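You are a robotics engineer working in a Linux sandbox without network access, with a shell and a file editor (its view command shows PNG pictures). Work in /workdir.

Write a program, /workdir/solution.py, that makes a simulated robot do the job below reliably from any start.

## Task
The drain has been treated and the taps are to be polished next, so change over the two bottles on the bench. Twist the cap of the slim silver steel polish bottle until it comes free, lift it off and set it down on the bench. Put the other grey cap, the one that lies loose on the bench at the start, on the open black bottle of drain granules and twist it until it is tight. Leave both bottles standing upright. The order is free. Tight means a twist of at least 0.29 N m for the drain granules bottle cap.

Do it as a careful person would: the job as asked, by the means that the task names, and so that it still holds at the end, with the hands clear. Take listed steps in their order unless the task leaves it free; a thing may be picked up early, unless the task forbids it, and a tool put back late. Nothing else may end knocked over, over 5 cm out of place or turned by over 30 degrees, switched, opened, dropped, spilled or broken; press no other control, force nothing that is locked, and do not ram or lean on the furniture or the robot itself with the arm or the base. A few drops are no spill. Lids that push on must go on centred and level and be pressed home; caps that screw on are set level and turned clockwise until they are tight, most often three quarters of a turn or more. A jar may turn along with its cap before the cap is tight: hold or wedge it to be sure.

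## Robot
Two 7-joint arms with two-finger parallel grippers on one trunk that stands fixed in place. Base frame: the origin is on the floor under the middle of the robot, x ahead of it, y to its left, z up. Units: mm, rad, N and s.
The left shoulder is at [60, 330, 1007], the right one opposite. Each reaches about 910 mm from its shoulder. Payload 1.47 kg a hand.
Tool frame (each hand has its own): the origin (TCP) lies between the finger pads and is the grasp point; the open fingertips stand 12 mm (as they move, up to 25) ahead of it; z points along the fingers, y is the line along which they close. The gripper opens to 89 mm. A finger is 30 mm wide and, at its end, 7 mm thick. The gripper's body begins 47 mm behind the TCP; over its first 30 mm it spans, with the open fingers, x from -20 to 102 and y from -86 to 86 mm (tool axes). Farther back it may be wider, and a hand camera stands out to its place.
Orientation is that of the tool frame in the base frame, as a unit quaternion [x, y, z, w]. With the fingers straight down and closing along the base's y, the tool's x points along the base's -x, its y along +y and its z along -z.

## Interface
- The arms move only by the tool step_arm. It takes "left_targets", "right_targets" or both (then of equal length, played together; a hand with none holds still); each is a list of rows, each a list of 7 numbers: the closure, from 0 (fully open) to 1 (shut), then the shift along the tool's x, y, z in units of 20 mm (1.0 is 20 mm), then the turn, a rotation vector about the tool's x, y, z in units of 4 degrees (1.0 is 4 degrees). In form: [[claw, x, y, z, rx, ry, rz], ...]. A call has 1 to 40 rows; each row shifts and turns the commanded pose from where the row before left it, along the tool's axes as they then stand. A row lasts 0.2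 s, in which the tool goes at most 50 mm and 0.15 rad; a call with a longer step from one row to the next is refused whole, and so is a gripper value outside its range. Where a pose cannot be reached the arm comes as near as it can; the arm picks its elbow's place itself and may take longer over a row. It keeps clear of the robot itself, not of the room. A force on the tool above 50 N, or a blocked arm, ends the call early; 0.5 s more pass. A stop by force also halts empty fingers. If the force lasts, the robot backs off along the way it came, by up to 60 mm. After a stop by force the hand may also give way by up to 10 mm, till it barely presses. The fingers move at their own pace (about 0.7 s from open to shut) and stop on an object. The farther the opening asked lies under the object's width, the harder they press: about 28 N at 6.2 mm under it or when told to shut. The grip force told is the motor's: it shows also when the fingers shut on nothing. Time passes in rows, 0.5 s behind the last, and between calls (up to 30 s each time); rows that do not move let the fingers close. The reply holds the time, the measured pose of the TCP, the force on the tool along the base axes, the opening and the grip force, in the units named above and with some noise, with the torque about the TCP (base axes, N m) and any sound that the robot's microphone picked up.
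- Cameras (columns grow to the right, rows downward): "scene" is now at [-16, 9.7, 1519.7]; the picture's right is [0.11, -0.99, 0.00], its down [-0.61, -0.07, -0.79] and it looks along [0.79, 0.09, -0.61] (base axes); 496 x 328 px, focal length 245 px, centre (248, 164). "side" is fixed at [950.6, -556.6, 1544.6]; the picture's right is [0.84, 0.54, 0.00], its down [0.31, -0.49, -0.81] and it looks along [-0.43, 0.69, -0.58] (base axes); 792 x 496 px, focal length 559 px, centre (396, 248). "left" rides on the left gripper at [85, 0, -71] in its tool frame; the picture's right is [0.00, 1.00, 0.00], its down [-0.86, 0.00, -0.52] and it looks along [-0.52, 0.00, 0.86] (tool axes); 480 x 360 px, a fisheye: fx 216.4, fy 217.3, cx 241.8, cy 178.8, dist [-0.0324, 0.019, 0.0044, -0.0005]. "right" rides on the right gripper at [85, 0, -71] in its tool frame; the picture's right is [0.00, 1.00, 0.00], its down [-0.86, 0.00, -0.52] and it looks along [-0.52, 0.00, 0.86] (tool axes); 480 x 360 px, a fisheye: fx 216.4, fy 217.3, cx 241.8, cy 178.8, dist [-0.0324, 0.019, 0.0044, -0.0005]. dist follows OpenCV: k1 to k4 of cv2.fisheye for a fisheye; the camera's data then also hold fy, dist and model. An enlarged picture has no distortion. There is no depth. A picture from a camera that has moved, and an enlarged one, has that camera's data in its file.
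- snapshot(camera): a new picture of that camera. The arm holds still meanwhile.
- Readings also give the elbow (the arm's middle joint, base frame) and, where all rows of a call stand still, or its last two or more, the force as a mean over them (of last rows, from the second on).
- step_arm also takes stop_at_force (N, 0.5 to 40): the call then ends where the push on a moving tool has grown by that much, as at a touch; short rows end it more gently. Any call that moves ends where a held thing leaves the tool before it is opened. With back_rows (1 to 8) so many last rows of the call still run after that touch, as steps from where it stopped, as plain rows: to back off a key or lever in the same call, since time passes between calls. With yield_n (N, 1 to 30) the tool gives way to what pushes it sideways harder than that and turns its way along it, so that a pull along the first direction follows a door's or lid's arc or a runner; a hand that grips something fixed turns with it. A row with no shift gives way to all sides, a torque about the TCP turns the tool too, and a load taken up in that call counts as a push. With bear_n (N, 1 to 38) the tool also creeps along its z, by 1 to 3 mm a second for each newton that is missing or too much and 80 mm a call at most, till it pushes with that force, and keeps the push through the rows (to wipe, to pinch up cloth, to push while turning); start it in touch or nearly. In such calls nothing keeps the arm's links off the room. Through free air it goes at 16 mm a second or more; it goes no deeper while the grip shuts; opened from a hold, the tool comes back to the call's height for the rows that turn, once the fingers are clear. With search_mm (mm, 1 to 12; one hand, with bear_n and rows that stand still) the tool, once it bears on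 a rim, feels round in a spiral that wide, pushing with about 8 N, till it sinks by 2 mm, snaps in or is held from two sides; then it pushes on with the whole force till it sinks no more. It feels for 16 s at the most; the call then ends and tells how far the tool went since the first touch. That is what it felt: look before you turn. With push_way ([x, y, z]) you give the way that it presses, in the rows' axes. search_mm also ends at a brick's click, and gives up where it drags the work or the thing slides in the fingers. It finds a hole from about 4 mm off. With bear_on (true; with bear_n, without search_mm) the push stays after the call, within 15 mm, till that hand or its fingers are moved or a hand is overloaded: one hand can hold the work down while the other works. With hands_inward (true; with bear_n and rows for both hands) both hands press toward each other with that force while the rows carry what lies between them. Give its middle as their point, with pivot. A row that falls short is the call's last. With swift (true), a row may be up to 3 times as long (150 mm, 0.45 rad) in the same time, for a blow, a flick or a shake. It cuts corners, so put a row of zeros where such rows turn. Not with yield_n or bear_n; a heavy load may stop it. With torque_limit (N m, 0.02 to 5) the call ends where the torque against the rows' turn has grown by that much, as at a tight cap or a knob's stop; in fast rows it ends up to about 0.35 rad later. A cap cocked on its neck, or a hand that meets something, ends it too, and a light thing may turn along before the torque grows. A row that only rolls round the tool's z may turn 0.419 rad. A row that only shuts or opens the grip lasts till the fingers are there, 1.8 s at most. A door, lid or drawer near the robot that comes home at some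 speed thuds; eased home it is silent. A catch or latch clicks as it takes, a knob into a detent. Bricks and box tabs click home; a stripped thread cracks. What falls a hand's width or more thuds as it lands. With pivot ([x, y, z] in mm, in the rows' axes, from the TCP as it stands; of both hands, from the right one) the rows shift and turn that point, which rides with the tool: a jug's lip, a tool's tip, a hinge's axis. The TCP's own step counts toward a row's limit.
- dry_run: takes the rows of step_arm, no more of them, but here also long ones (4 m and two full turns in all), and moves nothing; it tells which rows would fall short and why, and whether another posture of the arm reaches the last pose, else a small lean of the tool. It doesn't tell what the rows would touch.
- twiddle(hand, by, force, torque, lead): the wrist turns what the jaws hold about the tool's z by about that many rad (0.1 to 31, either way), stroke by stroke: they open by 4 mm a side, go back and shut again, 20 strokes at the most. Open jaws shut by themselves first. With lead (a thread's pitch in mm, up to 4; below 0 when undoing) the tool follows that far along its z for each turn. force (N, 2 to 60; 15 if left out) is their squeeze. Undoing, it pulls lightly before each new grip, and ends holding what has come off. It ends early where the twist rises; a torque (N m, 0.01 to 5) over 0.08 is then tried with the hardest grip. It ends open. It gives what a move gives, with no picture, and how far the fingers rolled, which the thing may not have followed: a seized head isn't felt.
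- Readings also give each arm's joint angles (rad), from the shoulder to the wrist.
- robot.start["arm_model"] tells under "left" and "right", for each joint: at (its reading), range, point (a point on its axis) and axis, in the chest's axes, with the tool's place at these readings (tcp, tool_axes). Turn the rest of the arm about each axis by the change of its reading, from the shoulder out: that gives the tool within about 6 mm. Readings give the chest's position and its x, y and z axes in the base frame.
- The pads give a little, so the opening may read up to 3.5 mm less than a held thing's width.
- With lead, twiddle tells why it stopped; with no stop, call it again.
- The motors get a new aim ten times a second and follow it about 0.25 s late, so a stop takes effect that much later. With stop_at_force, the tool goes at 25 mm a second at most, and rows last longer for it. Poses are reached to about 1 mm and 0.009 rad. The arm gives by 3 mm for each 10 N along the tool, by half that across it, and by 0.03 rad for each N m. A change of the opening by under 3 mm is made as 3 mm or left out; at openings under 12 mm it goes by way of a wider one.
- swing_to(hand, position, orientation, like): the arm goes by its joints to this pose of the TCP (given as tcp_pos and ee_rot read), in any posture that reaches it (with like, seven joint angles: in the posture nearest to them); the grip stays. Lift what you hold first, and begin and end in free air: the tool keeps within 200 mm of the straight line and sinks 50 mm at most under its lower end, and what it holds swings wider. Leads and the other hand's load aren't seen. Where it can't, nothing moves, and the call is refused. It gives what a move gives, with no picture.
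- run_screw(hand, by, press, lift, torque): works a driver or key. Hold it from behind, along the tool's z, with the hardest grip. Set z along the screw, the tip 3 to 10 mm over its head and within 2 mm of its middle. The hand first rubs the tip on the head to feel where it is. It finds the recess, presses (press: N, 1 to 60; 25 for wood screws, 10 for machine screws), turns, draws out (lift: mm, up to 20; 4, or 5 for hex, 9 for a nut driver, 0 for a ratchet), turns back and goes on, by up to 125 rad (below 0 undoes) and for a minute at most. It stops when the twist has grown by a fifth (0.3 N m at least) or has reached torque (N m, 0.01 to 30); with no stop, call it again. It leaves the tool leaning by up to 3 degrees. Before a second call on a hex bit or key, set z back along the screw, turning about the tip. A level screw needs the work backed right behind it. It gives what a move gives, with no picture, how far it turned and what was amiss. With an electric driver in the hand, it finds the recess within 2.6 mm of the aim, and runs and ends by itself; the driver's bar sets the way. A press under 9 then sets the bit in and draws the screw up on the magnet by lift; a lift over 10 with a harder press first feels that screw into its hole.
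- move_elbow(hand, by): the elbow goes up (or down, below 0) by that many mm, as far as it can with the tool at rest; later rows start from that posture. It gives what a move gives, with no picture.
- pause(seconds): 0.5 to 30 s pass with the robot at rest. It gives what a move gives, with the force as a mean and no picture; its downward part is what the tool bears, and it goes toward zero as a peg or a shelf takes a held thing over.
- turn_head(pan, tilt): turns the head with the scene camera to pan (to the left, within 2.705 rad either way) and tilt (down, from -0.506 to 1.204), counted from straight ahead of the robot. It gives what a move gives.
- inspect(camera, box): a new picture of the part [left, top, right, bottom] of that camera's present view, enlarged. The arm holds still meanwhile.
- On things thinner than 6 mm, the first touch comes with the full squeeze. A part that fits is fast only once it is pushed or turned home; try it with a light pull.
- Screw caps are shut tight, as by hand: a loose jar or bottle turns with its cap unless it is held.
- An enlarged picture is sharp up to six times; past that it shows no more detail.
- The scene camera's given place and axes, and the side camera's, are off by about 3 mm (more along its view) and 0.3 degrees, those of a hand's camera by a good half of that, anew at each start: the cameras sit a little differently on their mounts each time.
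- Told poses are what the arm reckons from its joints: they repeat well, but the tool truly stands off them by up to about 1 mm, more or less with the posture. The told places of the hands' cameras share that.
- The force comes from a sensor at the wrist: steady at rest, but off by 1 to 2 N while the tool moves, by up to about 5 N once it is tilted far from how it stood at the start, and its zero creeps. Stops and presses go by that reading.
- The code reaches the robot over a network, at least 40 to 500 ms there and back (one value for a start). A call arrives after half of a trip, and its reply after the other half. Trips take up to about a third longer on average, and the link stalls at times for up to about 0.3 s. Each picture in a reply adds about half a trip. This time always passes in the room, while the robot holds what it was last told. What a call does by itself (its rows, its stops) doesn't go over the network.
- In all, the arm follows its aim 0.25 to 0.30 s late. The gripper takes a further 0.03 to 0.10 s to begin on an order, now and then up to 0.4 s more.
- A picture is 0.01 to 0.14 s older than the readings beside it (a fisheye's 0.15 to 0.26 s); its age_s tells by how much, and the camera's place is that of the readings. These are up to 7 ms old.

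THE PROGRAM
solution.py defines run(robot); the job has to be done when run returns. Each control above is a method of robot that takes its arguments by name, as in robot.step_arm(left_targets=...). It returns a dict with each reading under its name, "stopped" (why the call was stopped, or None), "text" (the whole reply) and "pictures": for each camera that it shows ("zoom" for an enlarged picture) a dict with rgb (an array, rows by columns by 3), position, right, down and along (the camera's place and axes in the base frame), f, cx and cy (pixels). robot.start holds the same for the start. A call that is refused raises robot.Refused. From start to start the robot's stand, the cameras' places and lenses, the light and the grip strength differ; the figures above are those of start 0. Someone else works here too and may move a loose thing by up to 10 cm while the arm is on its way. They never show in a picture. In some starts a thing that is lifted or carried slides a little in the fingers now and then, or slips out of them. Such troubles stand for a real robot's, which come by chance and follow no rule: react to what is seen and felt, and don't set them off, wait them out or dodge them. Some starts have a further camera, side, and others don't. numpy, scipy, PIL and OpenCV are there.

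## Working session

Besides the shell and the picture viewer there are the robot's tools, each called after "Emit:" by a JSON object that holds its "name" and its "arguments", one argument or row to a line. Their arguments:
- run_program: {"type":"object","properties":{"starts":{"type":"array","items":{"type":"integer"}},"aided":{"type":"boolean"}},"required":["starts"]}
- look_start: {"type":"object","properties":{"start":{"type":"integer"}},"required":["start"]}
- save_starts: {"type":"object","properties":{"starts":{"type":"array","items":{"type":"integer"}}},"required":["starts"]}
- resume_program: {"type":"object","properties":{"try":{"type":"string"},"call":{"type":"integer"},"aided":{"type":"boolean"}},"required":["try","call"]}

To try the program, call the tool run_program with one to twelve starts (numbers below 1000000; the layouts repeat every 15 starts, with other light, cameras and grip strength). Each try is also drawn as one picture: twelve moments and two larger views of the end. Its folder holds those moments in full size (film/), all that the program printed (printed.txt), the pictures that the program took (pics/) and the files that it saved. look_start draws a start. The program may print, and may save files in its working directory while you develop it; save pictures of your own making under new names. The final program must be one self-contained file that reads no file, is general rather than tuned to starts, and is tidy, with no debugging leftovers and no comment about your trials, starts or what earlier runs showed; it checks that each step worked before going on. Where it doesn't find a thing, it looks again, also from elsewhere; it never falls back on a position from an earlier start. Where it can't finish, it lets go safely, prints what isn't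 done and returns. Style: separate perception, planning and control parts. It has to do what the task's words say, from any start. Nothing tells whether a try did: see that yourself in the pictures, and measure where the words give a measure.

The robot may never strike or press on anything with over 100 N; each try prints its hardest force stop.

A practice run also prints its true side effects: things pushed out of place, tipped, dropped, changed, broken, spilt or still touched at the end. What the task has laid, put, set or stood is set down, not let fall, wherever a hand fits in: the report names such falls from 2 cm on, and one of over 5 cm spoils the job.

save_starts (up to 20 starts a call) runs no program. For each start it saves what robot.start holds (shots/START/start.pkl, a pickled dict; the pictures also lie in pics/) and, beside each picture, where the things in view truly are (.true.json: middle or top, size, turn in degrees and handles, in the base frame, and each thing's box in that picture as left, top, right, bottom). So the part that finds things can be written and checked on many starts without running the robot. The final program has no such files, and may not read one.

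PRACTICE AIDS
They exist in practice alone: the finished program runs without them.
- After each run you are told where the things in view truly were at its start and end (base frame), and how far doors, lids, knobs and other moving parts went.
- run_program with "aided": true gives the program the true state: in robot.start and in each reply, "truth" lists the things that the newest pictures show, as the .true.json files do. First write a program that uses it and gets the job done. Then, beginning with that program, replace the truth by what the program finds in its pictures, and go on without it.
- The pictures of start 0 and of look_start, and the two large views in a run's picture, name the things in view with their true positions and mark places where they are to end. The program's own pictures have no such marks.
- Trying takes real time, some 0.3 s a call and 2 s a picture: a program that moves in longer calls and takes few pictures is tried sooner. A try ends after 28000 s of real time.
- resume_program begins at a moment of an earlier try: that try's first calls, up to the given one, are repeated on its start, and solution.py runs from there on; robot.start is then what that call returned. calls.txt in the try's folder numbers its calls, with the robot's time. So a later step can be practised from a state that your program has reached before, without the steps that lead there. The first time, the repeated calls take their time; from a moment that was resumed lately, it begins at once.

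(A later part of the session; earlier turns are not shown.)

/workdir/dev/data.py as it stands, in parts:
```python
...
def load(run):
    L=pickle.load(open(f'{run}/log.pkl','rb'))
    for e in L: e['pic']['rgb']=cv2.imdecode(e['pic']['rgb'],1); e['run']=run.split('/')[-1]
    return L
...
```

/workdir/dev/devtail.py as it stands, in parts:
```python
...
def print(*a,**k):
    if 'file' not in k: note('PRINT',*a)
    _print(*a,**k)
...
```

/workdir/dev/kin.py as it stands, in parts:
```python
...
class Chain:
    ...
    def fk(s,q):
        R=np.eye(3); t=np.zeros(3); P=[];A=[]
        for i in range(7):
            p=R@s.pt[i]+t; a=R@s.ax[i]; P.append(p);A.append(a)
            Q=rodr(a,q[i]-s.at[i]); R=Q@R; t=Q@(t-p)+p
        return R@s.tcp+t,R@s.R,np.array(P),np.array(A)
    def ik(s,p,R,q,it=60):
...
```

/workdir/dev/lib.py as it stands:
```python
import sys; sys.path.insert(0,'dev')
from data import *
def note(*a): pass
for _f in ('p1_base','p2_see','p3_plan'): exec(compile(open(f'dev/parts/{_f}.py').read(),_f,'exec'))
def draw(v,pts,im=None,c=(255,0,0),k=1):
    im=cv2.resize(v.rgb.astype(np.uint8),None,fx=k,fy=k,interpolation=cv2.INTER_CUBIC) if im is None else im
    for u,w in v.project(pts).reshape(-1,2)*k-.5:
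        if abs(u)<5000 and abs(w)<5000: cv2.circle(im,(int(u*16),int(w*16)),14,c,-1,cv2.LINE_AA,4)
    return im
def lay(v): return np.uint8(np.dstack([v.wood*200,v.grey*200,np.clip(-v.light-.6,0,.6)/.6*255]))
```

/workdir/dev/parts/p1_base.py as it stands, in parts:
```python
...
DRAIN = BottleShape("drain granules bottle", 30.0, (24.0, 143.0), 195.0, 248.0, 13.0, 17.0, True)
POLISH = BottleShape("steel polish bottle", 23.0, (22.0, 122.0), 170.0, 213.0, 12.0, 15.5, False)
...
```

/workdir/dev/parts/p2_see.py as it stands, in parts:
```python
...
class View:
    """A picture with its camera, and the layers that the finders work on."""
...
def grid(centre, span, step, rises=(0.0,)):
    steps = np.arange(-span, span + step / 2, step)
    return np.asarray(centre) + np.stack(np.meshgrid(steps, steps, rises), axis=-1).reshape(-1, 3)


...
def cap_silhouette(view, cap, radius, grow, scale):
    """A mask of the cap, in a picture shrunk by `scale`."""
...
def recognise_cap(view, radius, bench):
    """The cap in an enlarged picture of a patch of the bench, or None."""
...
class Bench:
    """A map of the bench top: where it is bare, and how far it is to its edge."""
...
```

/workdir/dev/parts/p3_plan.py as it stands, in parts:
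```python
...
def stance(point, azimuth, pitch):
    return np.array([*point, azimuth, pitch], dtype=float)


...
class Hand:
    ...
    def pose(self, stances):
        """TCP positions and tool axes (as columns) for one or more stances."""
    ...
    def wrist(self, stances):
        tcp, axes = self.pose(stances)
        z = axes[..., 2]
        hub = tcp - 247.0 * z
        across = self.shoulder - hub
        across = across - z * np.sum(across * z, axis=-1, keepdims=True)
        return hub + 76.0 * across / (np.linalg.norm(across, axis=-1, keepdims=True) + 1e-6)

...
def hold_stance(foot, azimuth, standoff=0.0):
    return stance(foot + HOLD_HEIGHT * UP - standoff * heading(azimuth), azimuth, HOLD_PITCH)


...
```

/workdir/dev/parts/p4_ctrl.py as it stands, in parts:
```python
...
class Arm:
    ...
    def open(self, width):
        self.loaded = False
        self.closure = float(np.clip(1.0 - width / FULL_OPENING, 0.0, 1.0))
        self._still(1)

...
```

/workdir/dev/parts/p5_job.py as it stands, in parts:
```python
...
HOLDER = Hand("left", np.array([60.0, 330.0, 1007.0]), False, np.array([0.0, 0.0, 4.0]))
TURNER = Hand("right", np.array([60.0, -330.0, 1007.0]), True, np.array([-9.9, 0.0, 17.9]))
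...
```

```bash
cd /workdir && ls runs/017_start2; head -60 runs/017_start2/notes.txt | cut -c1-200; tail -12 runs/017_start2/notes.txt | cut -c1-200; head -40 runs/017_start2/calls.txt | tr '\n' ';'
```

```text
calls.txt
film
film.png
log.pkl
notes.txt
pics
printed.txt
solution.py
[2]       TRUTH steel cap [740.0, 200.0, 1067.0] 0
[8] bottle drain [747.3 -27.5 859.3] 1.00
[8] bottle steel [735.5 190.6 867.3] 0.83
[11] cap Cap(centre=array([ 716.9, -172.6,  876.3]), lie='side', axis=np.float64(36.0)) 0.91
[13]       TRUTH drain cap [720.0, -170.0, 869.0] 0
[16] cap Cap(centre=array([ 720.7, -171.3,  868.3]), lie='upright', axis=0.0) 0.90
[16] hollow 0.00
[20] cap Cap(centre=array([ 719.6, -171.3,  868.3]), lie='upright', axis=0.0) 0.92
[20] hollow -0.01
[24] bottle drain [736.7 -18.6 859.8] 1.00
[26] work place [736.7 -18.6 859.8] (np.float64(-2.0), np.float64(54.0))
[28]    TEXT right hand out of reach, approached as far as the arm can: row 14 (row 14: joint 1 at its end (1 is at the shoulder); short by 23.0 mm and 0.035 rad)
[29]    TEXT right hand out of reach, approached as far as the arm can: row 1 (row 1: joint 1 at its end (1 is at the shoulder); short by 25.0 mm and 0.035 rad)
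[29] PRINT Setback: the right hand did not get where it was sent: None.
[37] bottle drain [750.4 -27.9 856.7] 0.99
[37] bottle steel [730.2 189.4 871.3] 0.83
[40] cap Cap(centre=array([ 713.2, -174.2,  876.8]), lie='side', axis=np.float64(32.0)) 0.90
[45] cap Cap(centre=array([ 718.3, -172.6,  876.8]), lie='side', axis=np.float64(36.0)) 0.89
[47] bench 860.51 859.81
[50]       TRUTH drain cap [720.0, -170.0, 894.0] 0
[52]       TRUTH drain cap [715.0, -180.0, 894.0] 0
[52]    TEXT right hand out of reach, approached as far as the arm can: row 3 (row 3: joint 7 at its end (1 is at the shoulder); short by 6.0 mm and 0.07 rad)
[54]    TEXT right hand out of reach, approached as far as the arm can: row 1 (row 1: joint 7 at its end (1 is at the shoulder); short by 7.0 mm and 0.087 rad)
[55] PRINT Setback: the right hand did not get where it was sent: None.
[55] set down [ 708.1 -247.6  869.5    7.2   35. ]
[56]       TRUTH drain cap [718.0, -245.0, 894.0] 0
[58]       TRUTH drain cap [717.0, -246.0, 869.0] 0
[66] bottle drain [751.1 -27.9 856. ] 1.00
[66] bottle steel [728.1 188.9 873. ] 0.83
[69] cap Cap(centre=array([ 714. , -248.1,  869.5]), lie='upright', axis=0.0) 0.92
[69] hollow -0.02
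[73] bottle drain [735.3 -18.3 859.6] 1.00
[75] work place [735.3 -18.3 860.5] (np.float64(-2.0), np.float64(54.0))
[77]    TEXT right hand out of reach, approached as far as the arm can: row 15 (row 15: the arm is stretched; short by 25.0 mm and 0.017 rad)
[78]    TEXT right hand out of reach, approached as far as the arm can: row 1 (row 1: the arm is stretched; short by 23.0 mm and 0.017 rad)
[78] PRINT Setback: the right hand did not get where it was sent: None.
[86] bottle drain [747.4 -27.6 859.3] 0.99
[86] bottle steel [735.7 190.6 867.6] 0.83
[89] cap Cap(centre=array([ 713.7, -247.6,  869.5]), lie='upright', axis=0.0) 0.91
[89] hollow -0.03
[93] bottle drain [736.1 -18.3 859.7] 1.00
[95] work place [736.1 -18.3 860.5] (np.float64(-2.0), np.float64(54.0))
[97]    TEXT right hand out of reach, approached as far as the arm can: row 14 (row 14: the arm is stretched; short by 7.0 mm and 0.0 rad)
[98]    TEXT right hand out of reach, approached as far as the arm can: row 1 (row 1: the arm is stretched; short by 19.0 mm and 0.017 rad)
[98] PRINT Setback: the right hand did not get where it was sent: None.
[106] bottle drain [747.3 -27.6 859.4] 0.99
[106] bottle steel [731.1 189.4 871.9] 0.84
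[109] cap Cap(centre=array([ 714. , -247.2,  869.5]), lie='upright', axis=0.0) 0.92
[109] hollow -0.01
[113] bottle drain [736.5 -18.4 859.5] 1.00
[115] work place [736.5 -18.4 860.5] (np.float64(-2.0), np.float64(54.0))
[117]    TEXT right hand out of reach, approached as far as the arm can: row 14 (row 14: the arm is stretched; short by 8.0 mm and 0.0 rad)
[118]    TEXT right hand out of reach, approached as far as the arm can: row 1 (row 1: the arm is stretched; short by 20.0 mm and 0.0 rad)
[118] PRINT Setback: the right hand did not get where it was sent: None.
[127] bottle drain [749.  -27.  859.6] 0.98
[127] bottle steel [732.1 189.5 870.9] 0.84
[130] cap Cap(centre=array([ 713.6, -247.6,  869.5]), lie='upright', axis=0.0) 0.92
[130] hollow -0.02
[134] bottle drain [737.1 -17.9 859.9] 1.00
[136] work place [737.1 -17.9 860.5] (np.float64(-2.0), np.float64(54.0))
[204] bottle steel [741.4 193.3 864.4] 0.84
[208] bottle steel [738.1 205.3 859.4] 1.00
[210] PRINT Setback: no place where the cap of the steel polish bottle can be turned.
[218] bottle drain [746.7 -27.  861.2] 0.99
[218] bottle steel [744.3 195.3 864.1] 0.83
[222] bottle steel [737.  208.3 858.1] 1.00
[224] PRINT Setback: no place where the cap of the steel polish bottle can be turned.
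[232] bottle drain [742.7 -26.6 864.3] 0.99
[232] bottle steel [745.2 196.1 864.5] 0.86
[234] PRINT Not done: capping the drain granules bottle: the right hand did not get where it was sent: None.
[234] PRINT Not done: uncapping the steel polish bottle: no place where the cap of the steel polish bottle can be turned.
[234] PRINT Done: leaving both bottles upright in their places.
1 3.2 s swing_to;2 6.9 s swing_to;3 7.7 s step_arm;4 8.6 s step_arm;5 9.8 s turn_head;6 10.9 s pause;7 11.0 s snapshot;8 11.1 s inspect;9 14.5 s pause;10 14.6 s snapshot;11 14.8 s inspect;12 16.2 s step_arm;13 19.9 s step_arm;14 21.0 s pause;15 21.0 s snapshot;16 21.2 s inspect;17 23.8 s step_arm;18 24.9 s pause;19 25.0 s snapshot;20 25.1 s inspect;21 26.7 s step_arm;22 30.7 s step_arm;23 31.8 s pause;24 31.9 s snapshot;25 35.2 s step_arm;26 36.9 s step_arm;27 38.5 s step_arm;28 42.4 s step_arm;29 43.2 s step_arm;30 44.4 s step_arm;31 46.8 s step_arm;32 50.1 s step_arm;33 54.9 s step_arm;34 56.0 s turn_head;35 57.1 s pause;36 57.1 s snapshot;37 57.3 s inspect;38 59.2 s pause;39 59.3 s snapshot;40 59.5 s inspect;
```

```bash
cd /workdir && cat > dev/t9.py <<'E'
exec(open('dev/lib.py').read())
from kin import Chain
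exec(open('dev/parts/p5_job.py').read().split('ATTEMPTS')[0])
np.set_printoptions(precision=2)
L=load('runs/017_start2'); ims=[]
for e in L:
    if e['n'] in(11,16,40,45):
        v=View(e['pic']); cap=recognise_cap(v,17,859.5); im=v.rgb.astype(np.uint8); cs=cv2.findContours(cap_silhouette(v,cap,17,0,1).astype(np.uint8),0,2)[0]; cv2.drawContours(im,cs,-1,(255,0,0),2); ims+=[im,lay(v)]
    if e['n'] in(7,15,19,24,35+1,39,44,65,73,93): print(e['n'],e['read']['right_joint angles'],e['read']['right_elbow'],e['read']['left_joint angles'])
e=[e for e in L if e['tag']=='survey_snap'][-1]; v=View(e['pic']); feet={DRAIN:np.array([747,-27,860.]),POLISH:np.array([740,195,860.])}
B=Bench(v,860,feet); ims+=[np.uint8(np.dstack([np.clip(B._free*3,0,255),np.clip(B._inside,0,255),B._free*0]))[::-1,::-1], v.rgb.astype(np.uint8)]
__import__('data').grid(ims,8,190)
S=pickle.load(open('shots/2/start.pkl','rb')); c=Chain(S['arm_model']['right'],np.array(S['chest position']))
rng=np.random.default_rng(0)
for z in(1104,1130,1148):
  for az in(-2,10,30,54):
    st=stance([737,-18,z],az,35); p,R=TURNER.pose(st); sols=[]
    for i in range(25):
        q,err=c.ik(p,R,np.array([0.3,0.2,0,1.5,0,0.8,-.2])+rng.normal(0,.7,7),100)
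        if err<1: sols.append(q)
    print(z,az,round(np.linalg.norm(TURNER.wrist(st)-TURNER.shoulder)),len(sols),np.array(sols)[:2].round(1).tolist() if sols else '')
E
python dev/t9.py
```

```text
7 [0.127, -0.831, -0.14, 2.456, 0.105, 0.567, -0.255] [-119.0, -359.9, 1243.0] [-2.363, 1.105, 2.349, 2.505, 0.061, 0.501, 2.325]
15 [2.155, -0.628, -1.866, 2.215, 0.408, -0.148, -1.114] [204.1, -456.0, 1235.0] [-2.363, 1.105, 2.349, 2.505, 0.063, 0.501, 2.325]
19 [2.665, -0.471, -2.183, 2.199, 0.806, -0.518, -0.956] [221.9, -364.9, 1253.9] [-2.361, 1.103, 2.349, 2.505, 0.063, 0.501, 2.325]
24 [2.663, -0.469, -2.182, 2.201, 0.806, -0.518, -0.956] [221.0, -365.0, 1255.1] [-0.63, 0.901, 1.251, 2.194, 0.18, -0.597, 2.126]
36 [1.731, -0.99, -0.621, 1.984, 1.841, -1.354, -2.285] [125.0, -544.0, 1202.9] [-2.354, 1.105, 2.339, 2.506, 0.065, 0.494, 2.32]
39 [1.731, -0.99, -0.621, 1.984, 1.841, -1.354, -2.285] [125.0, -544.0, 1202.9] [-2.354, 1.105, 2.339, 2.506, 0.065, 0.494, 2.32]
44 [2.213, -1.154, -1.471, 1.986, 1.339, -0.707, -2.307] [261.0, -512.0, 1129.9] [-2.354, 1.105, 2.339, 2.506, 0.065, 0.494, 2.32]
65 [1.738, -1.002, -0.616, 2.0, 1.826, -1.368, -2.272] [126.9, -545.0, 1201.0] [-2.354, 1.105, 2.339, 2.505, 0.065, 0.496, 2.318]
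73 [1.738, -1.002, -0.616, 2.0, 1.827, -1.368, -2.272] [126.9, -545.0, 1201.0] [-0.635, 0.899, 1.253, 2.199, 0.168, -0.597, 2.14]
93 [1.093, -0.646, -0.571, 1.895, 2.424, -0.908, -2.688] [20.0, -467.9, 1267.9] [-0.637, 0.904, 1.262, 2.194, 0.185, -0.593, 2.121]
1104 -2 550 23 [[0.4, 0.4, 0.2, 1.5, -1.0, 0.6, 1.2], [-1.9, -0.6, 2.1, 1.5, 0.0, 0.4, 0.6]]
1104 10 535 22 [[0.8, 0.4, -0.4, 1.6, -0.4, 0.3, 0.6], [-0.2, 0.5, 0.9, 1.5, -1.2, 0.6, 1.1]]
1104 30 529 24 [[0.3, 0.3, 0.1, 1.6, 0.2, 0.2, -0.3], [0.3, 0.3, 0.1, 1.6, 0.2, 0.2, -0.3]]
1104 54 555 24 [[0.1, 0.4, 0.3, 1.5, 0.7, 0.6, -1.1], [-0.5, 0.8, 1.2, 1.5, -0.3, 0.5, -0.5]]
1130 -2 561 24 [[1.4, 0.8, -1.3, 1.4, 0.5, 0.5, 0.3], [0.3, 0.4, 0.2, 1.4, -0.9, 0.7, 1.1]]
1130 10 545 23 [[0.4, 0.3, 0.1, 1.5, -0.7, 0.4, 0.8], [0.4, 0.3, 0.1, 1.5, -0.7, 0.4, 0.8]]
1130 30 539 24 [[0.6, 0.3, -0.2, 1.6, 0.4, 0.3, -0.4], [1.2, 1.5, -2.1, 1.5, 2.2, 1.4, -0.7]]
1130 54 565 24 [[0.0, 0.4, 0.4, 1.4, 0.6, 0.6, -1.0], [2.8, -0.6, -2.2, 1.4, 0.1, 0.5, -0.7]]
1148 -2 568 23 [[-1.8, -0.7, 1.9, 1.4, 0.3, 0.6, 0.4], [1.0, 0.5, -0.7, 1.4, -0.3, 0.6, 0.8]]
1148 10 552 25 [[-1.9, -0.5, 2.1, 1.5, 0.3, 0.4, 0.1], [-0.3, 0.6, 1.2, 1.4, -1.3, 0.8, 1.0]]
1148 30 546 20 [[2.7, -0.6, -2.0, 1.5, -0.8, 0.5, 0.4], [0.5, 0.3, -0.1, 1.5, 0.3, 0.3, -0.3]]
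1148 54 573 20 [[0.1, 0.4, 0.3, 1.3, 0.7, 0.7, -1.0], [-0.3, 0.5, 0.9, 1.4, 0.1, 0.6, -0.7]]
```

View /workdir/pics/m.png

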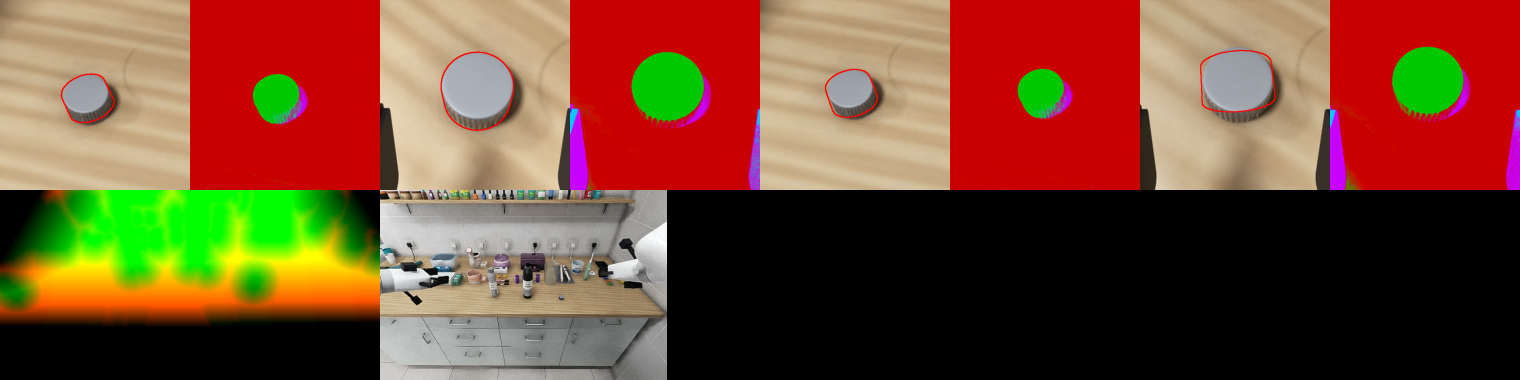

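```bash
cd /workdir && cat > dev/t10.py <<'E'
exec(open('dev/lib.py').read())
from kin import Chain
exec(open('dev/parts/p5_job.py').read().split('ATTEMPTS')[0])
np.set_printoptions(precision=2)
S=pickle.load(open('shots/2/start.pkl','rb'))
for H,sts,q0 in((TURNER,[stance([620,-420,1220],25,35),stance([670,-170,869],14,35),stance([770,-170,869],14,35),stance([790,-20,1104],-6,35),stance([790,-20,1104],50,35)],[-.3,.6,.5,1.8,0,.8,-.2]),(HOLDER,[stance([620,420,1230],-35,20),hold_stance(np.array([690,200,860.]),-40,115),hold_stance(np.array([790,-20,860.]),-40)],[.3,.6,-.5,1.8,0,.8,2.2])):
  c=Chain(S['arm_model'][H.name],np.array(S['chest position']))
  if H is TURNER: print(c.fk(np.zeros(7))[2:])
  for st in sts:
    p,R=H.pose(st); print(H.name,st); rng=np.random.default_rng(0); sols=[]
    for i in range(150):
        q,err=c.ik(p,R,np.array(q0)+rng.normal(0,.7,7),100)
        if err<1 and q[1]>0 and q[5]>0:
            P_=c.fk(q); el=P_[2][3]+P_[3][3]*((H.shoulder-P_[2][3])@P_[3][3]); sols.append(np.r_[q,el])
    sols=np.array(sols); sols=sols[np.argsort(sols[:,2])]
    for s in sols[::max(1,len(sols)//6)]: print('   ',s[:7],s[7:].round())
E
python dev/t10.py
```

```text
(array([[  60.  , -329.9 , 1007.  ],
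       [  60.  , -329.9 , 1007.  ],
       [  60.  , -329.86, 1300.02],
       [ 112.53, -329.85, 1300.  ],
       [  35.08, -329.91, 1642.51],
       [  35.08, -329.91, 1642.51],
       [ -40.92, -329.85, 1739.49]]), array([[ 0.,  0.,  1.],
       [-0.,  1.,  0.],
       [ 0., -0.,  1.],
       [ 0.,  1., -0.],
       [ 0.,  0.,  1.],
       [ 0.,  1., -0.],
       [ 0., -0.,  1.]]))
right [ 620. -420. 1220.   25.   35.]
    [ 2.67  0.18 -3.05  1.83  0.86  0.92 -1.15] [  60. -325. 1305.]
    [ 0.37  1.52 -2.5   1.87  2.65  2.4  -0.94] [ 343. -255. 1064.]
    [-1.89  0.81  2.04  1.87 -0.45  0.74 -0.32] [  44. -530. 1227.]
    [-2.    0.66  2.04  1.89 -0.19  0.69 -0.49] [  35. -496. 1253.]
    [-2.09  0.57  2.07  1.89 -0.01  0.68 -0.61] [  32. -472. 1267.]
    [-2.27  0.42  2.15  1.88  0.27  0.71 -0.8 ] [  33. -430. 1286.]
    [-2.67  0.26  2.43  1.86  0.59  0.79 -1.  ] [  42. -377. 1300.]
right [ 670. -170.  869.   14.   35.]
    [ 1.6   1.5  -1.53  2.19  2.38  0.93 -1.15] [ 103.  -36. 1027.]
    [ 0.87  0.44 -0.59  1.96  2.71  0.17 -2.48] [ 188. -224. 1254.]
    [ 0.62  0.4  -0.35  1.94  2.9   0.13 -2.76] [ 199. -252. 1258.]
    [ 0.43  0.38 -0.17  1.93  3.05  0.12 -2.99] [ 206. -273. 1260.]
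    [-0.37  0.44  0.6   1.98 -2.63  0.19  2.41] [ 223. -361. 1254.]
    [-0.54  0.5   0.78  2.   -2.53  0.24  2.22] [ 226. -387. 1247.]
    [-1.02  1.09  1.38  2.14 -2.33  0.68  1.47] [ 241. -529. 1134.]
    [-1.07  2.06  1.7   2.25 -2.58  1.28  0.8 ] [ 232. -534.  876.]
right [ 770. -170.  869.   14.   35.]
    [ 1.23  2.06 -1.86  1.86  2.6   1.2  -0.71] [195. -96. 883.]
    [ 0.47  0.67 -0.2   1.54  2.35  0.02 -2.22] [ 264. -239. 1204.]
    [-0.24  0.72  0.44  1.57 -2.26  0.07  1.95] [ 287. -362. 1197.]
    [-0.32  0.74  0.55  1.6  -2.21  0.12  1.84] [ 288. -377. 1193.]
    [-0.51  0.83  0.8   1.65 -2.15  0.24  1.62] [ 289. -414. 1177.]
    [-0.81  1.27  1.33  1.75 -2.22  0.65  1.19] [ 293. -500. 1081.]
right [ 790.  -20. 1104.   -6.   35.]
    [ 0.77  1.79 -2.81  1.15  2.31  1.51  0.27] [ 284. -135.  991.]
    [ 0.86  0.66 -0.57  1.19 -0.33  0.58  0.84] [ 221. -187. 1212.]
    [ 0.63  0.61 -0.2   1.16 -0.66  0.65  0.99] [ 236. -216. 1218.]
    [ 0.39  0.61  0.18  1.14 -0.94  0.75  1.1 ] [ 251. -241. 1217.]
    [ 0.21  0.65  0.5   1.12 -1.16  0.85  1.16] [ 265. -261. 1211.]
    [ 0.06  0.73  0.81  1.11 -1.38  0.96  1.19] [ 280. -279. 1201.]
    [0.27 1.77 2.68 1.2  3.05 1.73 0.62] [ 340. -228.  996.]
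right [ 790.  -20. 1104.   50.   35.]
    [ 0.71  1.67 -2.41  1.22  2.91  1.7  -0.76] [ 306. -163. 1018.]
    [ 0.24  0.59  0.11  1.19  0.71  0.63 -0.99] [ 259. -275. 1222.]
    [-0.07  0.65  0.59  1.22  0.27  0.54 -0.78] [ 273. -315. 1214.]
    [-0.17  0.7   0.77  1.22  0.07  0.52 -0.67] [ 281. -331. 1207.]
    [-0.29  0.8   0.99  1.22 -0.24  0.53 -0.5 ] [ 293. -353. 1191.]
    [-0.36  0.9   1.17  1.2  -0.51  0.58 -0.36] [ 304. -369. 1173.]
left [ 620.  420. 1230.  -35.   20.]
    [ 2.58  0.14 -3.05  1.9   1.29  1.06  1.55] [  72.  332. 1304.]
    [ 0.08  1.85 -2.52  1.98 -2.68  2.31  2.61] [355. 338. 966.]
    [ 0.24  1.73 -2.41  1.99 -2.97  2.38  2.42] [355. 294. 999.]
    [ 1.68  0.23 -2.28  1.89  1.43  1.22  1.52] [  96.  293. 1300.]
    [ 1.    0.72 -2.03  1.9   1.86  1.73  1.55] [ 194.  207. 1242.]
    [-1.85  0.99  1.97  1.99 -0.26  0.53  2.47] [  43.  569. 1184.]
    [-2.22  0.44  2.04  1.95  0.8   0.69  1.77] [  34.  441. 1282.]
left [601.9  273.92 965.   -40.    20.  ]
    [ 1.23  1.87 -1.72  2.55  2.96  2.06  1.78] [204.  82. 927.]
    [ 0.84  0.01 -0.97  2.38  1.9   0.82  0.76] [ 114.  334. 1300.]
    [ 0.45  0.01 -0.57  2.38  1.9   0.82  0.76] [ 114.  336. 1300.]
    [ 0.17  0.01 -0.29  2.38  1.9   0.82  0.76] [ 114.  336. 1300.]
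    [-0.07  0.01 -0.05  2.38  1.9   0.81  0.76] [ 114.  337. 1300.]
    [-0.66  0.01  0.54  2.38  1.9   0.81  0.76] [ 114.  338. 1300.]
    [-1.56  0.76  1.66  2.32  1.74  0.13  0.5 ] [ 115.  527. 1223.]
left [790. -20. 965. -40.  20.]
    [ 1.09  2.06 -2.11  1.52  3.04  1.15  2.29] [226. 110. 894.]
    [ 1.05  0.99 -0.97  1.4   2.32  0.66  1.39] [ 227.  124. 1142.]
    [ 0.77  0.81 -0.49  1.34  2.17  0.45  1.17] [ 252.  177. 1176.]
    [ 0.58  0.77 -0.19  1.31  2.11  0.33  1.05] [ 267.  206. 1182.]
    [0.42 0.77 0.06 1.28 2.06 0.24 0.95] [ 279.  229. 1181.]
    [0.28 0.79 0.28 1.25 2.03 0.15 0.85] [ 290.  248. 1177.]
    [0.2  0.82 0.42 1.23 2.02 0.09 0.77] [ 298.  261. 1172.]
```

```bash
cd /workdir; ls; ls dev dev/parts runs; wc -l dev/parts/*; cat dev/build.sh; cat dev/devtail.py; cat dev/parts/p1_base.py
```

```text
dev
pics
runs
shots
solution.py
start0
dev:
aid.py
build.sh
collect.py
data.py
devtail.py
e1.py
e10.py
e11.py
e2.py
e3.py
e4.py
e5.py
e6.py
e7.py
e8.py
e9.py
kin.py
lib.py
logm.py
mont.py
parts
spy.py
t1.py
t10.py
t2.py
t3.py
t4.py
t5.py
t6.py
t7.py
t8.py
t9.py
util.py
xlib.py

dev/parts:
p1_base.py
p2_see.py
p3_plan.py
p4_ctrl.py
p5_job.py

runs:
002_start0
003_start0
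004_start0
005_start0
006_start0
007_start0
007_start1
007_start2
008_start2
009_start2
010_start2
011_start2
012_start2
013_start3
014_start2
015_start2
016_start10
016_start3
016_start4
016_start5
016_start6
016_start7
016_start8
016_start9
017_start2
   81 dev/parts/p1_base.py
  298 dev/parts/p2_see.py
  281 dev/parts/p3_plan.py
  159 dev/parts/p4_ctrl.py
  466 dev/parts/p5_job.py
 1285 total
#!/bin/bash
cd /workdir
cat dev/parts/p1_base.py dev/parts/p2_see.py dev/parts/p3_plan.py dev/parts/p4_ctrl.py dev/parts/p5_job.py > /tmp/all.py
if [ "$1" = final ]; then grep -v '^ *note(' /tmp/all.py > solution.py; else cat /tmp/all.py dev/devtail.py $2 > solution.py; fi
python -c "compile(open('solution.py').read(),'s','exec')"; python -m pyflakes solution.py 2>/dev/null | head


import pickle,sys
np.set_printoptions(precision=1,suppress=True,linewidth=200)
_LOG=open('notes.txt','w'); _S=[None]
def note(*a):
    f=lambda x:('%.2f'%x) if isinstance(x,(float,np.floating)) else str(x)
    print('[%s]'%(_S[0].n if _S[0] else ''),*[f(x) for x in a],file=_LOG,flush=True)
class Spy:
    def __init__(s,robot):
        s.r=robot; s.start=robot.start; s.Refused=robot.Refused; s.log=[]; s.n=0; s.truth={}; s.last=robot.start; s.see(robot.start); _S[0]=s
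    def see(s,rep):
        s.fresh={t['name']:t for t in rep.get('truth',[]) if 'bottle' in t['name']}
        for n,t in s.fresh.items():
            o=s.truth.get(n)
            if _S[0] and (o is None or np.linalg.norm(np.subtract(o['centre'],t['centre']))>8 or abs(o['tilt']-t['tilt'])>3) and 'inspect' in s.name+'inspect': note('      TRUTH',n[:5],n[-3:],t['centre'],t['tilt'])
        s.truth.update(s.fresh)
    def __getattr__(s,name):
        f=getattr(s.r,name)
        def g(**k):
            s.name=name; rep=f(**k); s.n+=1; s.see(rep)
            if 'left_tcp_pos' in rep: s.last=rep
            if rep.get('stopped') and 'as much as was asked' not in rep['stopped']: note('   STOP',name,rep['stopped'][:100])
            for l in rep['text'].split('\n'):
                if any(w in l for w in('sound','short','thud','click','crack','heard')): note('   TEXT',l[:170])
            for c,p in rep.get('pictures',{}).items():
                q=dict(p); q['rgb']=cv2.imencode('.png',p['rgb'])[1]
                fr=sys._getframe(1); tag=''
                while fr and len(tag)<60:
                    if fr.f_code.co_name not in('call','wide','enlarged','close_up','views','<genexpr>'): tag=fr.f_code.co_name; break
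                    fr=fr.f_back
                s.log.append(dict(tag=tag+'_'+name[:4],n=s.n,cam=k.get('camera'),pic=q,truth=dict(s.truth),fresh=list(s.fresh),read={a:b for a,b in s.last.items() if a.startswith(('left_','right_'))}))
            return rep
        return g
_run=run; _print=print
def print(*a,**k):
    if 'file' not in k: note('PRINT',*a)
    _print(*a,**k)
def run(robot):
    S=Spy(robot)
    try: _run(S)
    finally: pickle.dump(S.log,open('log.pkl','wb'))
"""Cap the drain granules bottle and uncap the steel polish bottle.

The left hand holds a bottle by its body. The right hand grips the cap from the
side and turns it in strokes about the bottle's axis, so that the bottle can stay
on the bench. Lengths are in mm, angles in degrees, places in the base frame.
"""
from dataclasses import dataclass
from functools import cached_property
from itertools import chain

import cv2
import numpy as np
from scipy.ndimage import distance_transform_edt, map_coordinates
from scipy.optimize import minimize
from scipy.spatial.transform import Rotation

UP = np.array([0.0, 0.0, 1.0])


class Trouble(Exception):
    """A step did not work."""


# =============================================================================
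# The things
# =============================================================================

@dataclass(frozen=True)
class BottleShape:
    name: str
    radius: float
    label: tuple         # lowest and highest point of the label
    shoulder: float      # height at which the body begins to taper
    top: float           # height of the bare neck's rim
    neck_radius: float
    cap_radius: float
    dark: bool


DRAIN = BottleShape("drain granules bottle", 30.0, (24.0, 143.0), 195.0, 248.0, 13.0, 17.0, True)
POLISH = BottleShape("steel polish bottle", 23.0, (22.0, 122.0), 170.0, 213.0, 12.0, 15.5, False)
COLLAR_RADIUS = 16.6     # the grey ring under the neck of the drain granules bottle
COLLAR_DEPTH = 20.0      # below the rim
CAP_HEIGHT = 18.0
CAP_WALL = 2.6
CAP_BEVEL = 0.85
CAP_TIGHT = 3.0          # a tight cap's top stands this far above the rim
CAP_SEATED = 6.0         # and this far when it rests on the start of the thread
THREAD_LEAD = 3.0        # mm per turn


@dataclass
class Cap:
    """A cap on the bench."""
    centre: np.ndarray
    lie: str = "upright"     # "upright", "inverted" or "side"
    axis: float = 0.0        # on its side: the azimuth of its axis


def heading(azimuth):
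    a = np.radians(azimuth)
    return np.stack([np.cos(a), np.sin(a), np.zeros_like(a)], axis=-1)


def azimuth_of(vector):
    return float(np.degrees(np.arctan2(vector[1], vector[0])))


def wrap(angle):
    return (angle + 180.0) % 360.0 - 180.0


def apart(a, b):
    """Horizontal distance."""
    return np.linalg.norm((np.asarray(a) - np.asarray(b))[..., :2], axis=-1)


def at_height(point, z):
    return np.array([point[0], point[1], z])
```

```bash
cd /workdir; cat dev/parts/p2_see.py
```

```text
# =============================================================================
# Perception
# =============================================================================
# Patterns are sets of points about a thing's axis: x toward the camera, z up.

class View:
    """A picture with its camera, and the layers that the finders work on."""

    def __init__(self, picture):
        self.rgb = picture["rgb"].astype(np.float32)
        self.position = np.array(picture["position"], dtype=float)
        self.axes = np.array([picture["right"], picture["down"], picture["along"]], dtype=float)
        self.focal = np.array([picture["f"], picture.get("fy", picture["f"])])
        self.centre = np.array([picture["cx"], picture["cy"]])
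        self.fisheye = picture["dist"] if picture.get("model") == "fisheye" else None
        self.size = np.array(self.rgb.shape[1::-1])
        self._edges = {}

    def project(self, points):
        local = (np.asarray(points) - self.position) @ self.axes.T
        if self.fisheye is None:
            plane = local[..., :2] / np.maximum(local[..., 2:], 1e-3)
        else:
            off_axis = np.linalg.norm(local[..., :2], axis=-1, keepdims=True) + 1e-9
            angle = np.arctan2(off_axis, local[..., 2:])
            bent = angle * np.polyval([*self.fisheye[::-1], 1.0], angle ** 2)
            plane = local[..., :2] / off_axis * bent
        return self.centre + self.focal * plane

    def slide(self, point, z):
        """The point at height z that looks the same as the given one."""
        ray = point - self.position
        return self.position + ray * (z - self.position[2]) / ray[2]

    def on_plane(self, pixel, z):
        """The point at height z behind a pixel of an undistorted picture."""
        ray = np.append((pixel - self.centre) / self.focal, 1.0) @ self.axes
        return self.slide(self.position + ray, z)

    def place(self, pattern, anchors):
        """The pattern at each of the anchors, turned toward the camera."""
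        anchors = np.asarray(anchors)
        toward = (self.position - anchors) * [1.0, 1.0, 0.0]
        toward /= np.linalg.norm(toward, axis=-1, keepdims=True)
        axes = np.stack([toward, np.cross(UP, toward), np.broadcast_to(UP, toward.shape)], axis=-2)
        return anchors[..., None, :] + pattern @ axes

    def sample(self, layer, points):
        return self._at(layer, self.project(points))

    @staticmethod
    def _at(layer, pixels):
        return map_coordinates(layer, [pixels[..., 1] - 0.5, pixels[..., 0] - 0.5], order=1)

    @cached_property
    def _colour(self):
        """Warmth, greenness and lightness, each as a log ratio to the bench's wood."""
        red, green, blue = np.moveaxis(np.log(cv2.GaussianBlur(self.rgb, (0, 0), 1.0) + 8.0), 2, 0)
        colour = np.stack([red - blue, green - (red + blue) / 2, green])
        woody = (colour[0] > 0.19) & (abs(colour[1] - 0.06) < 0.06)
        woody &= green > np.percentile(green, 90) - 0.7
        wood = np.median(colour[:, woody], axis=1) if woody.sum() > 500 else [0.35, 0.06, 5.1]
        return colour - np.reshape(wood, (3, 1, 1))

    @property
    def light(self):
        return self._colour[2]

    @cached_property
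    def wood(self):
        warmth, green, _ = self._colour
        unlike = np.hypot(np.minimum(warmth, -0.3 * warmth), 1.5 * green)
        return np.clip((0.22 - unlike) / 0.12, 0.0, 1.0)

    @cached_property
    def grey(self):
        warmth, green, _ = self._colour
        unlike = np.hypot(warmth + 0.34, 2.0 * (green + 0.06))
        return np.clip((0.27 - unlike) / 0.12, 0.0, 1.0)

    def edge_support(self, outline, anchors, blur):
        """How well edges in the picture run along an outline (an array of point pairs)."""
        if blur not in self._edges:
            image = cv2.GaussianBlur(np.sqrt(self.rgb + 4.0), (0, 0), blur)
            gx, gy = (cv2.Sobel(image, cv2.CV_32F, *order, scale=blur / 8)
                      for order in ((1, 0), (0, 1)))
            self._edges[blur] = [(a * b).sum(axis=2) for a, b in ((gx, gx), (gx, gy), (gy, gy))]
        first, second = (self.project(self.place(outline[:, k], anchors)) for k in (0, 1))
        xx, xy, yy = (self._at(layer, (first + second) / 2) for layer in self._edges[blur])
        tx, ty = np.moveaxis(second - first, -1, 0)
        along = (xx * tx * tx + 2 * xy * tx * ty + yy * ty * ty) / (tx * tx + ty * ty + 1e-9)
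        across = xx + yy - along
        return np.mean((abs(across) + 0.003) ** 0.25 - (abs(along) + 0.003) ** 0.25, axis=-1)


def ring(radius, z, span=180.0, count=12):
    """Points on a level circle, up to `span` degrees either side of the near point."""
    return radius * heading(np.linspace(-span, span, count)) + z * UP


def segments(*polylines):
    return np.concatenate([np.stack([line[:-1], line[1:]], axis=1) for line in polylines])


def grid(centre, span, step, rises=(0.0,)):
    steps = np.arange(-span, span + step / 2, step)
    return np.asarray(centre) + np.stack(np.meshgrid(steps, steps, rises), axis=-1).reshape(-1, 3)


def fit_outline(view, outline, guess, blurs, step):
    """Shift an outline in space until it lies on the picture's edges."""
    for blur in blurs:
        simplex = guess + np.vstack([np.zeros(3), step * blur * np.eye(3)])
        guess = minimize(lambda anchor: -view.edge_support(outline, anchor, blur), guess,
                         method="Nelder-Mead",
                         options={"initial_simplex": simplex, "xatol": 0.02}).x
    return guess, view.edge_support(outline, guess, blurs[-1])


def bottle_outline(shape):
    def flanks(radius, low, high, count):
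        heights = np.linspace(low, high, count)[:, None] * UP
        return heights + [0.0, radius, 0.0], heights - [0.0, radius, 0.0]

    return segments(*flanks(shape.radius, 2.0, shape.shoulder, 25), ring(shape.radius, 0.0, 70, 15),
                    *(ring(shape.radius, z, 70, 11) for z in shape.label))


def bottle_likeness(view, shape, feet):
    """How much the picture looks as if the bottle stood at each of the feet (up to 1)."""
    def mean(layer, *patterns):
        return view.sample(layer, view.place(np.vstack(patterns), feet)).mean(axis=-1)

    def band(low, high):
        return [ring(shape.radius, z, 52.0, 4) for z in np.linspace(low, high, 5)]

    low, high = shape.label
    foot = band(6.0, low - 4.0)
    white = mean(view.light, *band(high - 45.0, high - 8.0))
    blackness = [np.clip((white - mean(view.light, *part) - 0.5) / 0.6, 0.0, 1.0)
                 for part in (band(high + 8.0, shape.shoulder), foot)]
    cues = [mean(view.grey, *band(low + 8.0, high - 8.0)),
            np.clip(white + 1.3, 0.0, 1.0),
            blackness[0] if shape.dark else 1.0 - blackness[0],
            blackness[1] if shape.dark else np.clip(2.0 - 2.0 * mean(view.wood, *foot), 0.0, 1.0),
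            np.clip(mean(view.wood, ring(shape.radius + 14.0, 0.0, 100.0)) / 0.7, 0.0, 1.0),
            np.clip(view.edge_support(bottle_outline(shape), feet, 1.5) / 0.5, 0.0, 1.0)]
    return np.prod(0.1 + 0.9 * np.array(cues), axis=0)


def find_bottle(view, shape, feet):
    """The foot of a bottle that stands at about one of the given places, or None."""
    guess = feet[np.argmax(bottle_likeness(view, shape, feet))]
    depths = view.position + np.outer([0.9, 0.95, 1.0, 1.05, 1.1], guess - view.position)
    foot, _ = max((fit_outline(view, bottle_outline(shape), start, (2.0, 1.0), 1.5)
                   for start in depths), key=lambda fit: fit[1])
    likeness = bottle_likeness(view, shape, foot)
    note("bottle", shape.name[:5], foot, likeness)
    return foot if likeness > 0.68 else None


def cap_candidates(view, radius, places):
    """Those of the places where a small grey thing lies on bare wood, the likeliest first."""
    inside = view.sample(view.grey, view.place(ring(0.5 * radius, 0.0, 150.0, 6), places))
    around = view.sample(view.wood, view.place(ring(2.1 * radius, 0.0, 165.0), places))
    merit = inside.mean(axis=-1) * around.mean(axis=-1)
    found = []
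    while merit.max() > 0.35 and len(found) < 4:
        found.append(places[np.argmax(merit)])
        merit[apart(places, found[-1]) < 3.0 * radius] = 0.0
    return found


def cap_silhouette(view, cap, radius, grow, scale):
    """A mask of the cap, in a picture shrunk by `scale`."""
    axis, spoke = (heading(cap.axis), UP) if cap.lie == "side" else (UP, heading(0.0))
    circle = ring(radius + grow, 0.0, count=33) @ np.array([spoke, np.cross(axis, spoke), axis])
    ends = cap.centre + (CAP_HEIGHT / 2 + grow) * np.array([axis, -axis])
    pixels = view.project((ends[:, None] + circle).reshape(-1, 3)) / scale - 0.5
    mask = np.zeros(view.size[::-1] // scale, np.uint8)
    cv2.fillConvexPoly(mask, cv2.convexHull(np.int32(16 * pixels)), 1, shift=4)
    return mask.astype(np.float32)


def recognise_cap(view, radius, bench):
    """The cap in an enlarged picture of a patch of the bench, or None."""
    scale = 3
    layer = cv2.resize(view.grey - view.wood, view.size // scale, interpolation=cv2.INTER_AREA)
    middle = view.size // scale // 2

    def match(lie, axis, pixel):
        z = bench + (radius if lie == "side" else CAP_HEIGHT / 2)
        cap = Cap(view.on_plane(pixel, z), lie, axis)
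        core, body, halo = (cap_silhouette(view, cap, radius, g, scale) for g in (-4.0, 0.0, 3.0))
        weights = [(core, 0.1), (body - core, 0.15), (halo - body, -0.25)]
        kernel = sum(mask * weight / max(mask.sum(), 1.0) for mask, weight in weights)
        merit = 0.5 + cv2.filter2D(layer, -1, kernel, borderType=cv2.BORDER_CONSTANT)
        _, best, _, peak = cv2.minMaxLoc(merit)
        pixel = pixel + scale * (peak - middle)
        return best, Cap(view.on_plane(pixel, z), lie, axis)

    lies = [("upright", 0.0)] + [("side", axis) for axis in np.arange(0.0, 180.0, 4.0)]
    _, cap = max((match(*lie, view.size / 2) for lie in lies[::3]), key=lambda m: m[0])
    merit, cap = max((match(*lie, view.project(cap.centre)) for lie in lies), key=lambda m: m[0])
    note("cap", cap, merit)
    if merit < 0.74:
        return None
    if cap.lie == "upright" and is_hollow(view, cap.centre + CAP_HEIGHT / 2 * UP, radius):
        cap.lie = "inverted"
    return cap


def is_hollow(view, top, radius):
    """Whether a round top is a light rim about a darker inside."""
    rim, inside = (view.sample(view.light, top + ring(r, 0.0, count=37))
                   for r in (radius - 0.5 * CAP_WALL, radius - 2.2 * CAP_WALL))
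    note("hollow", np.median(rim - inside))
    return np.median(rim - inside) > 0.3


def find_top(view, shape, capped, guess):
    """The middle of a cap's top, or of a bare neck's rim, near the guess, or None."""
    if capped:
        outline = segments(ring(shape.cap_radius - CAP_BEVEL, 0.0, count=73))
    else:
        outline = segments(ring(shape.neck_radius, 0.0, count=49),
                           ring(COLLAR_RADIUS, -COLLAR_DEPTH, 100.0, 33),
                           ring(shape.neck_radius, -COLLAR_DEPTH, 70.0, 21))
    fits = []
    for rise in (-8.0, -4.0, 0.0, 4.0, 8.0):
        places = grid(view.slide(guess, guess[2] + rise), 13.0, 0.65)
        start = places[np.argmax(view.edge_support(outline, places, 3.0))]
        fits.append(fit_outline(view, outline, start, (3.0, 1.5), 0.25))
    top, support = max(fits, key=lambda fit: fit[1])
    note("top", capped, top, top - guess, support)
    return top if support > 0.4 and abs(top[2] - guess[2]) < 14.0 else None


def wears_cap(view, top):
    """Whether a bottle's top is a grey cap rather than a dark mouth."""
    note("wears", np.median(view.sample(view.light, grid(top, 6.0, 2.0))))
    return np.median(view.sample(view.light, grid(top, 6.0, 2.0))) > -1.0


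class Bench:
    """A map of the bench top: where it is bare, and how far it is to its edge."""
    CELL = 5.0
    CORNER = np.array([350.0, -750.0])
    CELLS = (150, 300)

    def __init__(self, view, height, feet):
        self.height = height
        plane = self.CORNER + self.CELL * np.moveaxis(np.indices(self.CELLS), 0, -1)
        points = np.dstack([plane, np.full(self.CELLS, height)])
        bare = (view.sample(view.wood, points) > 0.5) & (view.sample(view.light, points) > -0.35)
        bare = cv2.medianBlur(bare.astype(np.uint8), 3)
        outlines, _ = cv2.findContours(bare, cv2.RETR_EXTERNAL, cv2.CHAIN_APPROX_SIMPLE)
        if not outlines:
            raise Trouble("the bench top was not found")
        whole = np.zeros_like(bare)
        cv2.fillConvexPoly(whole, cv2.convexHull(max(outlines, key=cv2.contourArea)), 1)
        for shape, foot in feet.items():
            bare[apart(points, foot) < shape.radius + 22.0] = 1
        self._free, self._inside = (self.CELL * distance_transform_edt(m) for m in (bare, whole))

    def _read(self, layer, points):
        cells = (np.reshape(points, (-1, 3))[:, :2] - self.CORNER) / self.CELL
        return map_coordinates(layer, cells.T, order=1).reshape(np.shape(points)[:-1])

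    def free(self, points):
        return self._read(self._free, points)

    def inside(self, points):
        return self._read(self._inside, points)


class Eyes:
    """Takes pictures."""

    def __init__(self, link):
        self.link = link

    def wide(self, camera):
        self.link.settle()
        return View(self.link.call("snapshot", camera=camera)["pictures"][camera])

    def enlarged(self, camera, wide, point, span):
        """The part of a wide view that shows `span` mm either side of a point."""
        half = wide.focal[0] * span / np.linalg.norm(point - wide.position)
        half = np.minimum(half, wide.size / 2)
        middle = np.clip(wide.project(point), half, wide.size - half)
        box = np.round([*(middle - half), *(middle + half)]).astype(int).tolist()
        return View(self.link.call("inspect", camera=camera, box=box)["pictures"]["zoom"])

    def close_up(self, camera, point, span):
        return self.enlarged(camera, self.wide(camera), point, span)
```

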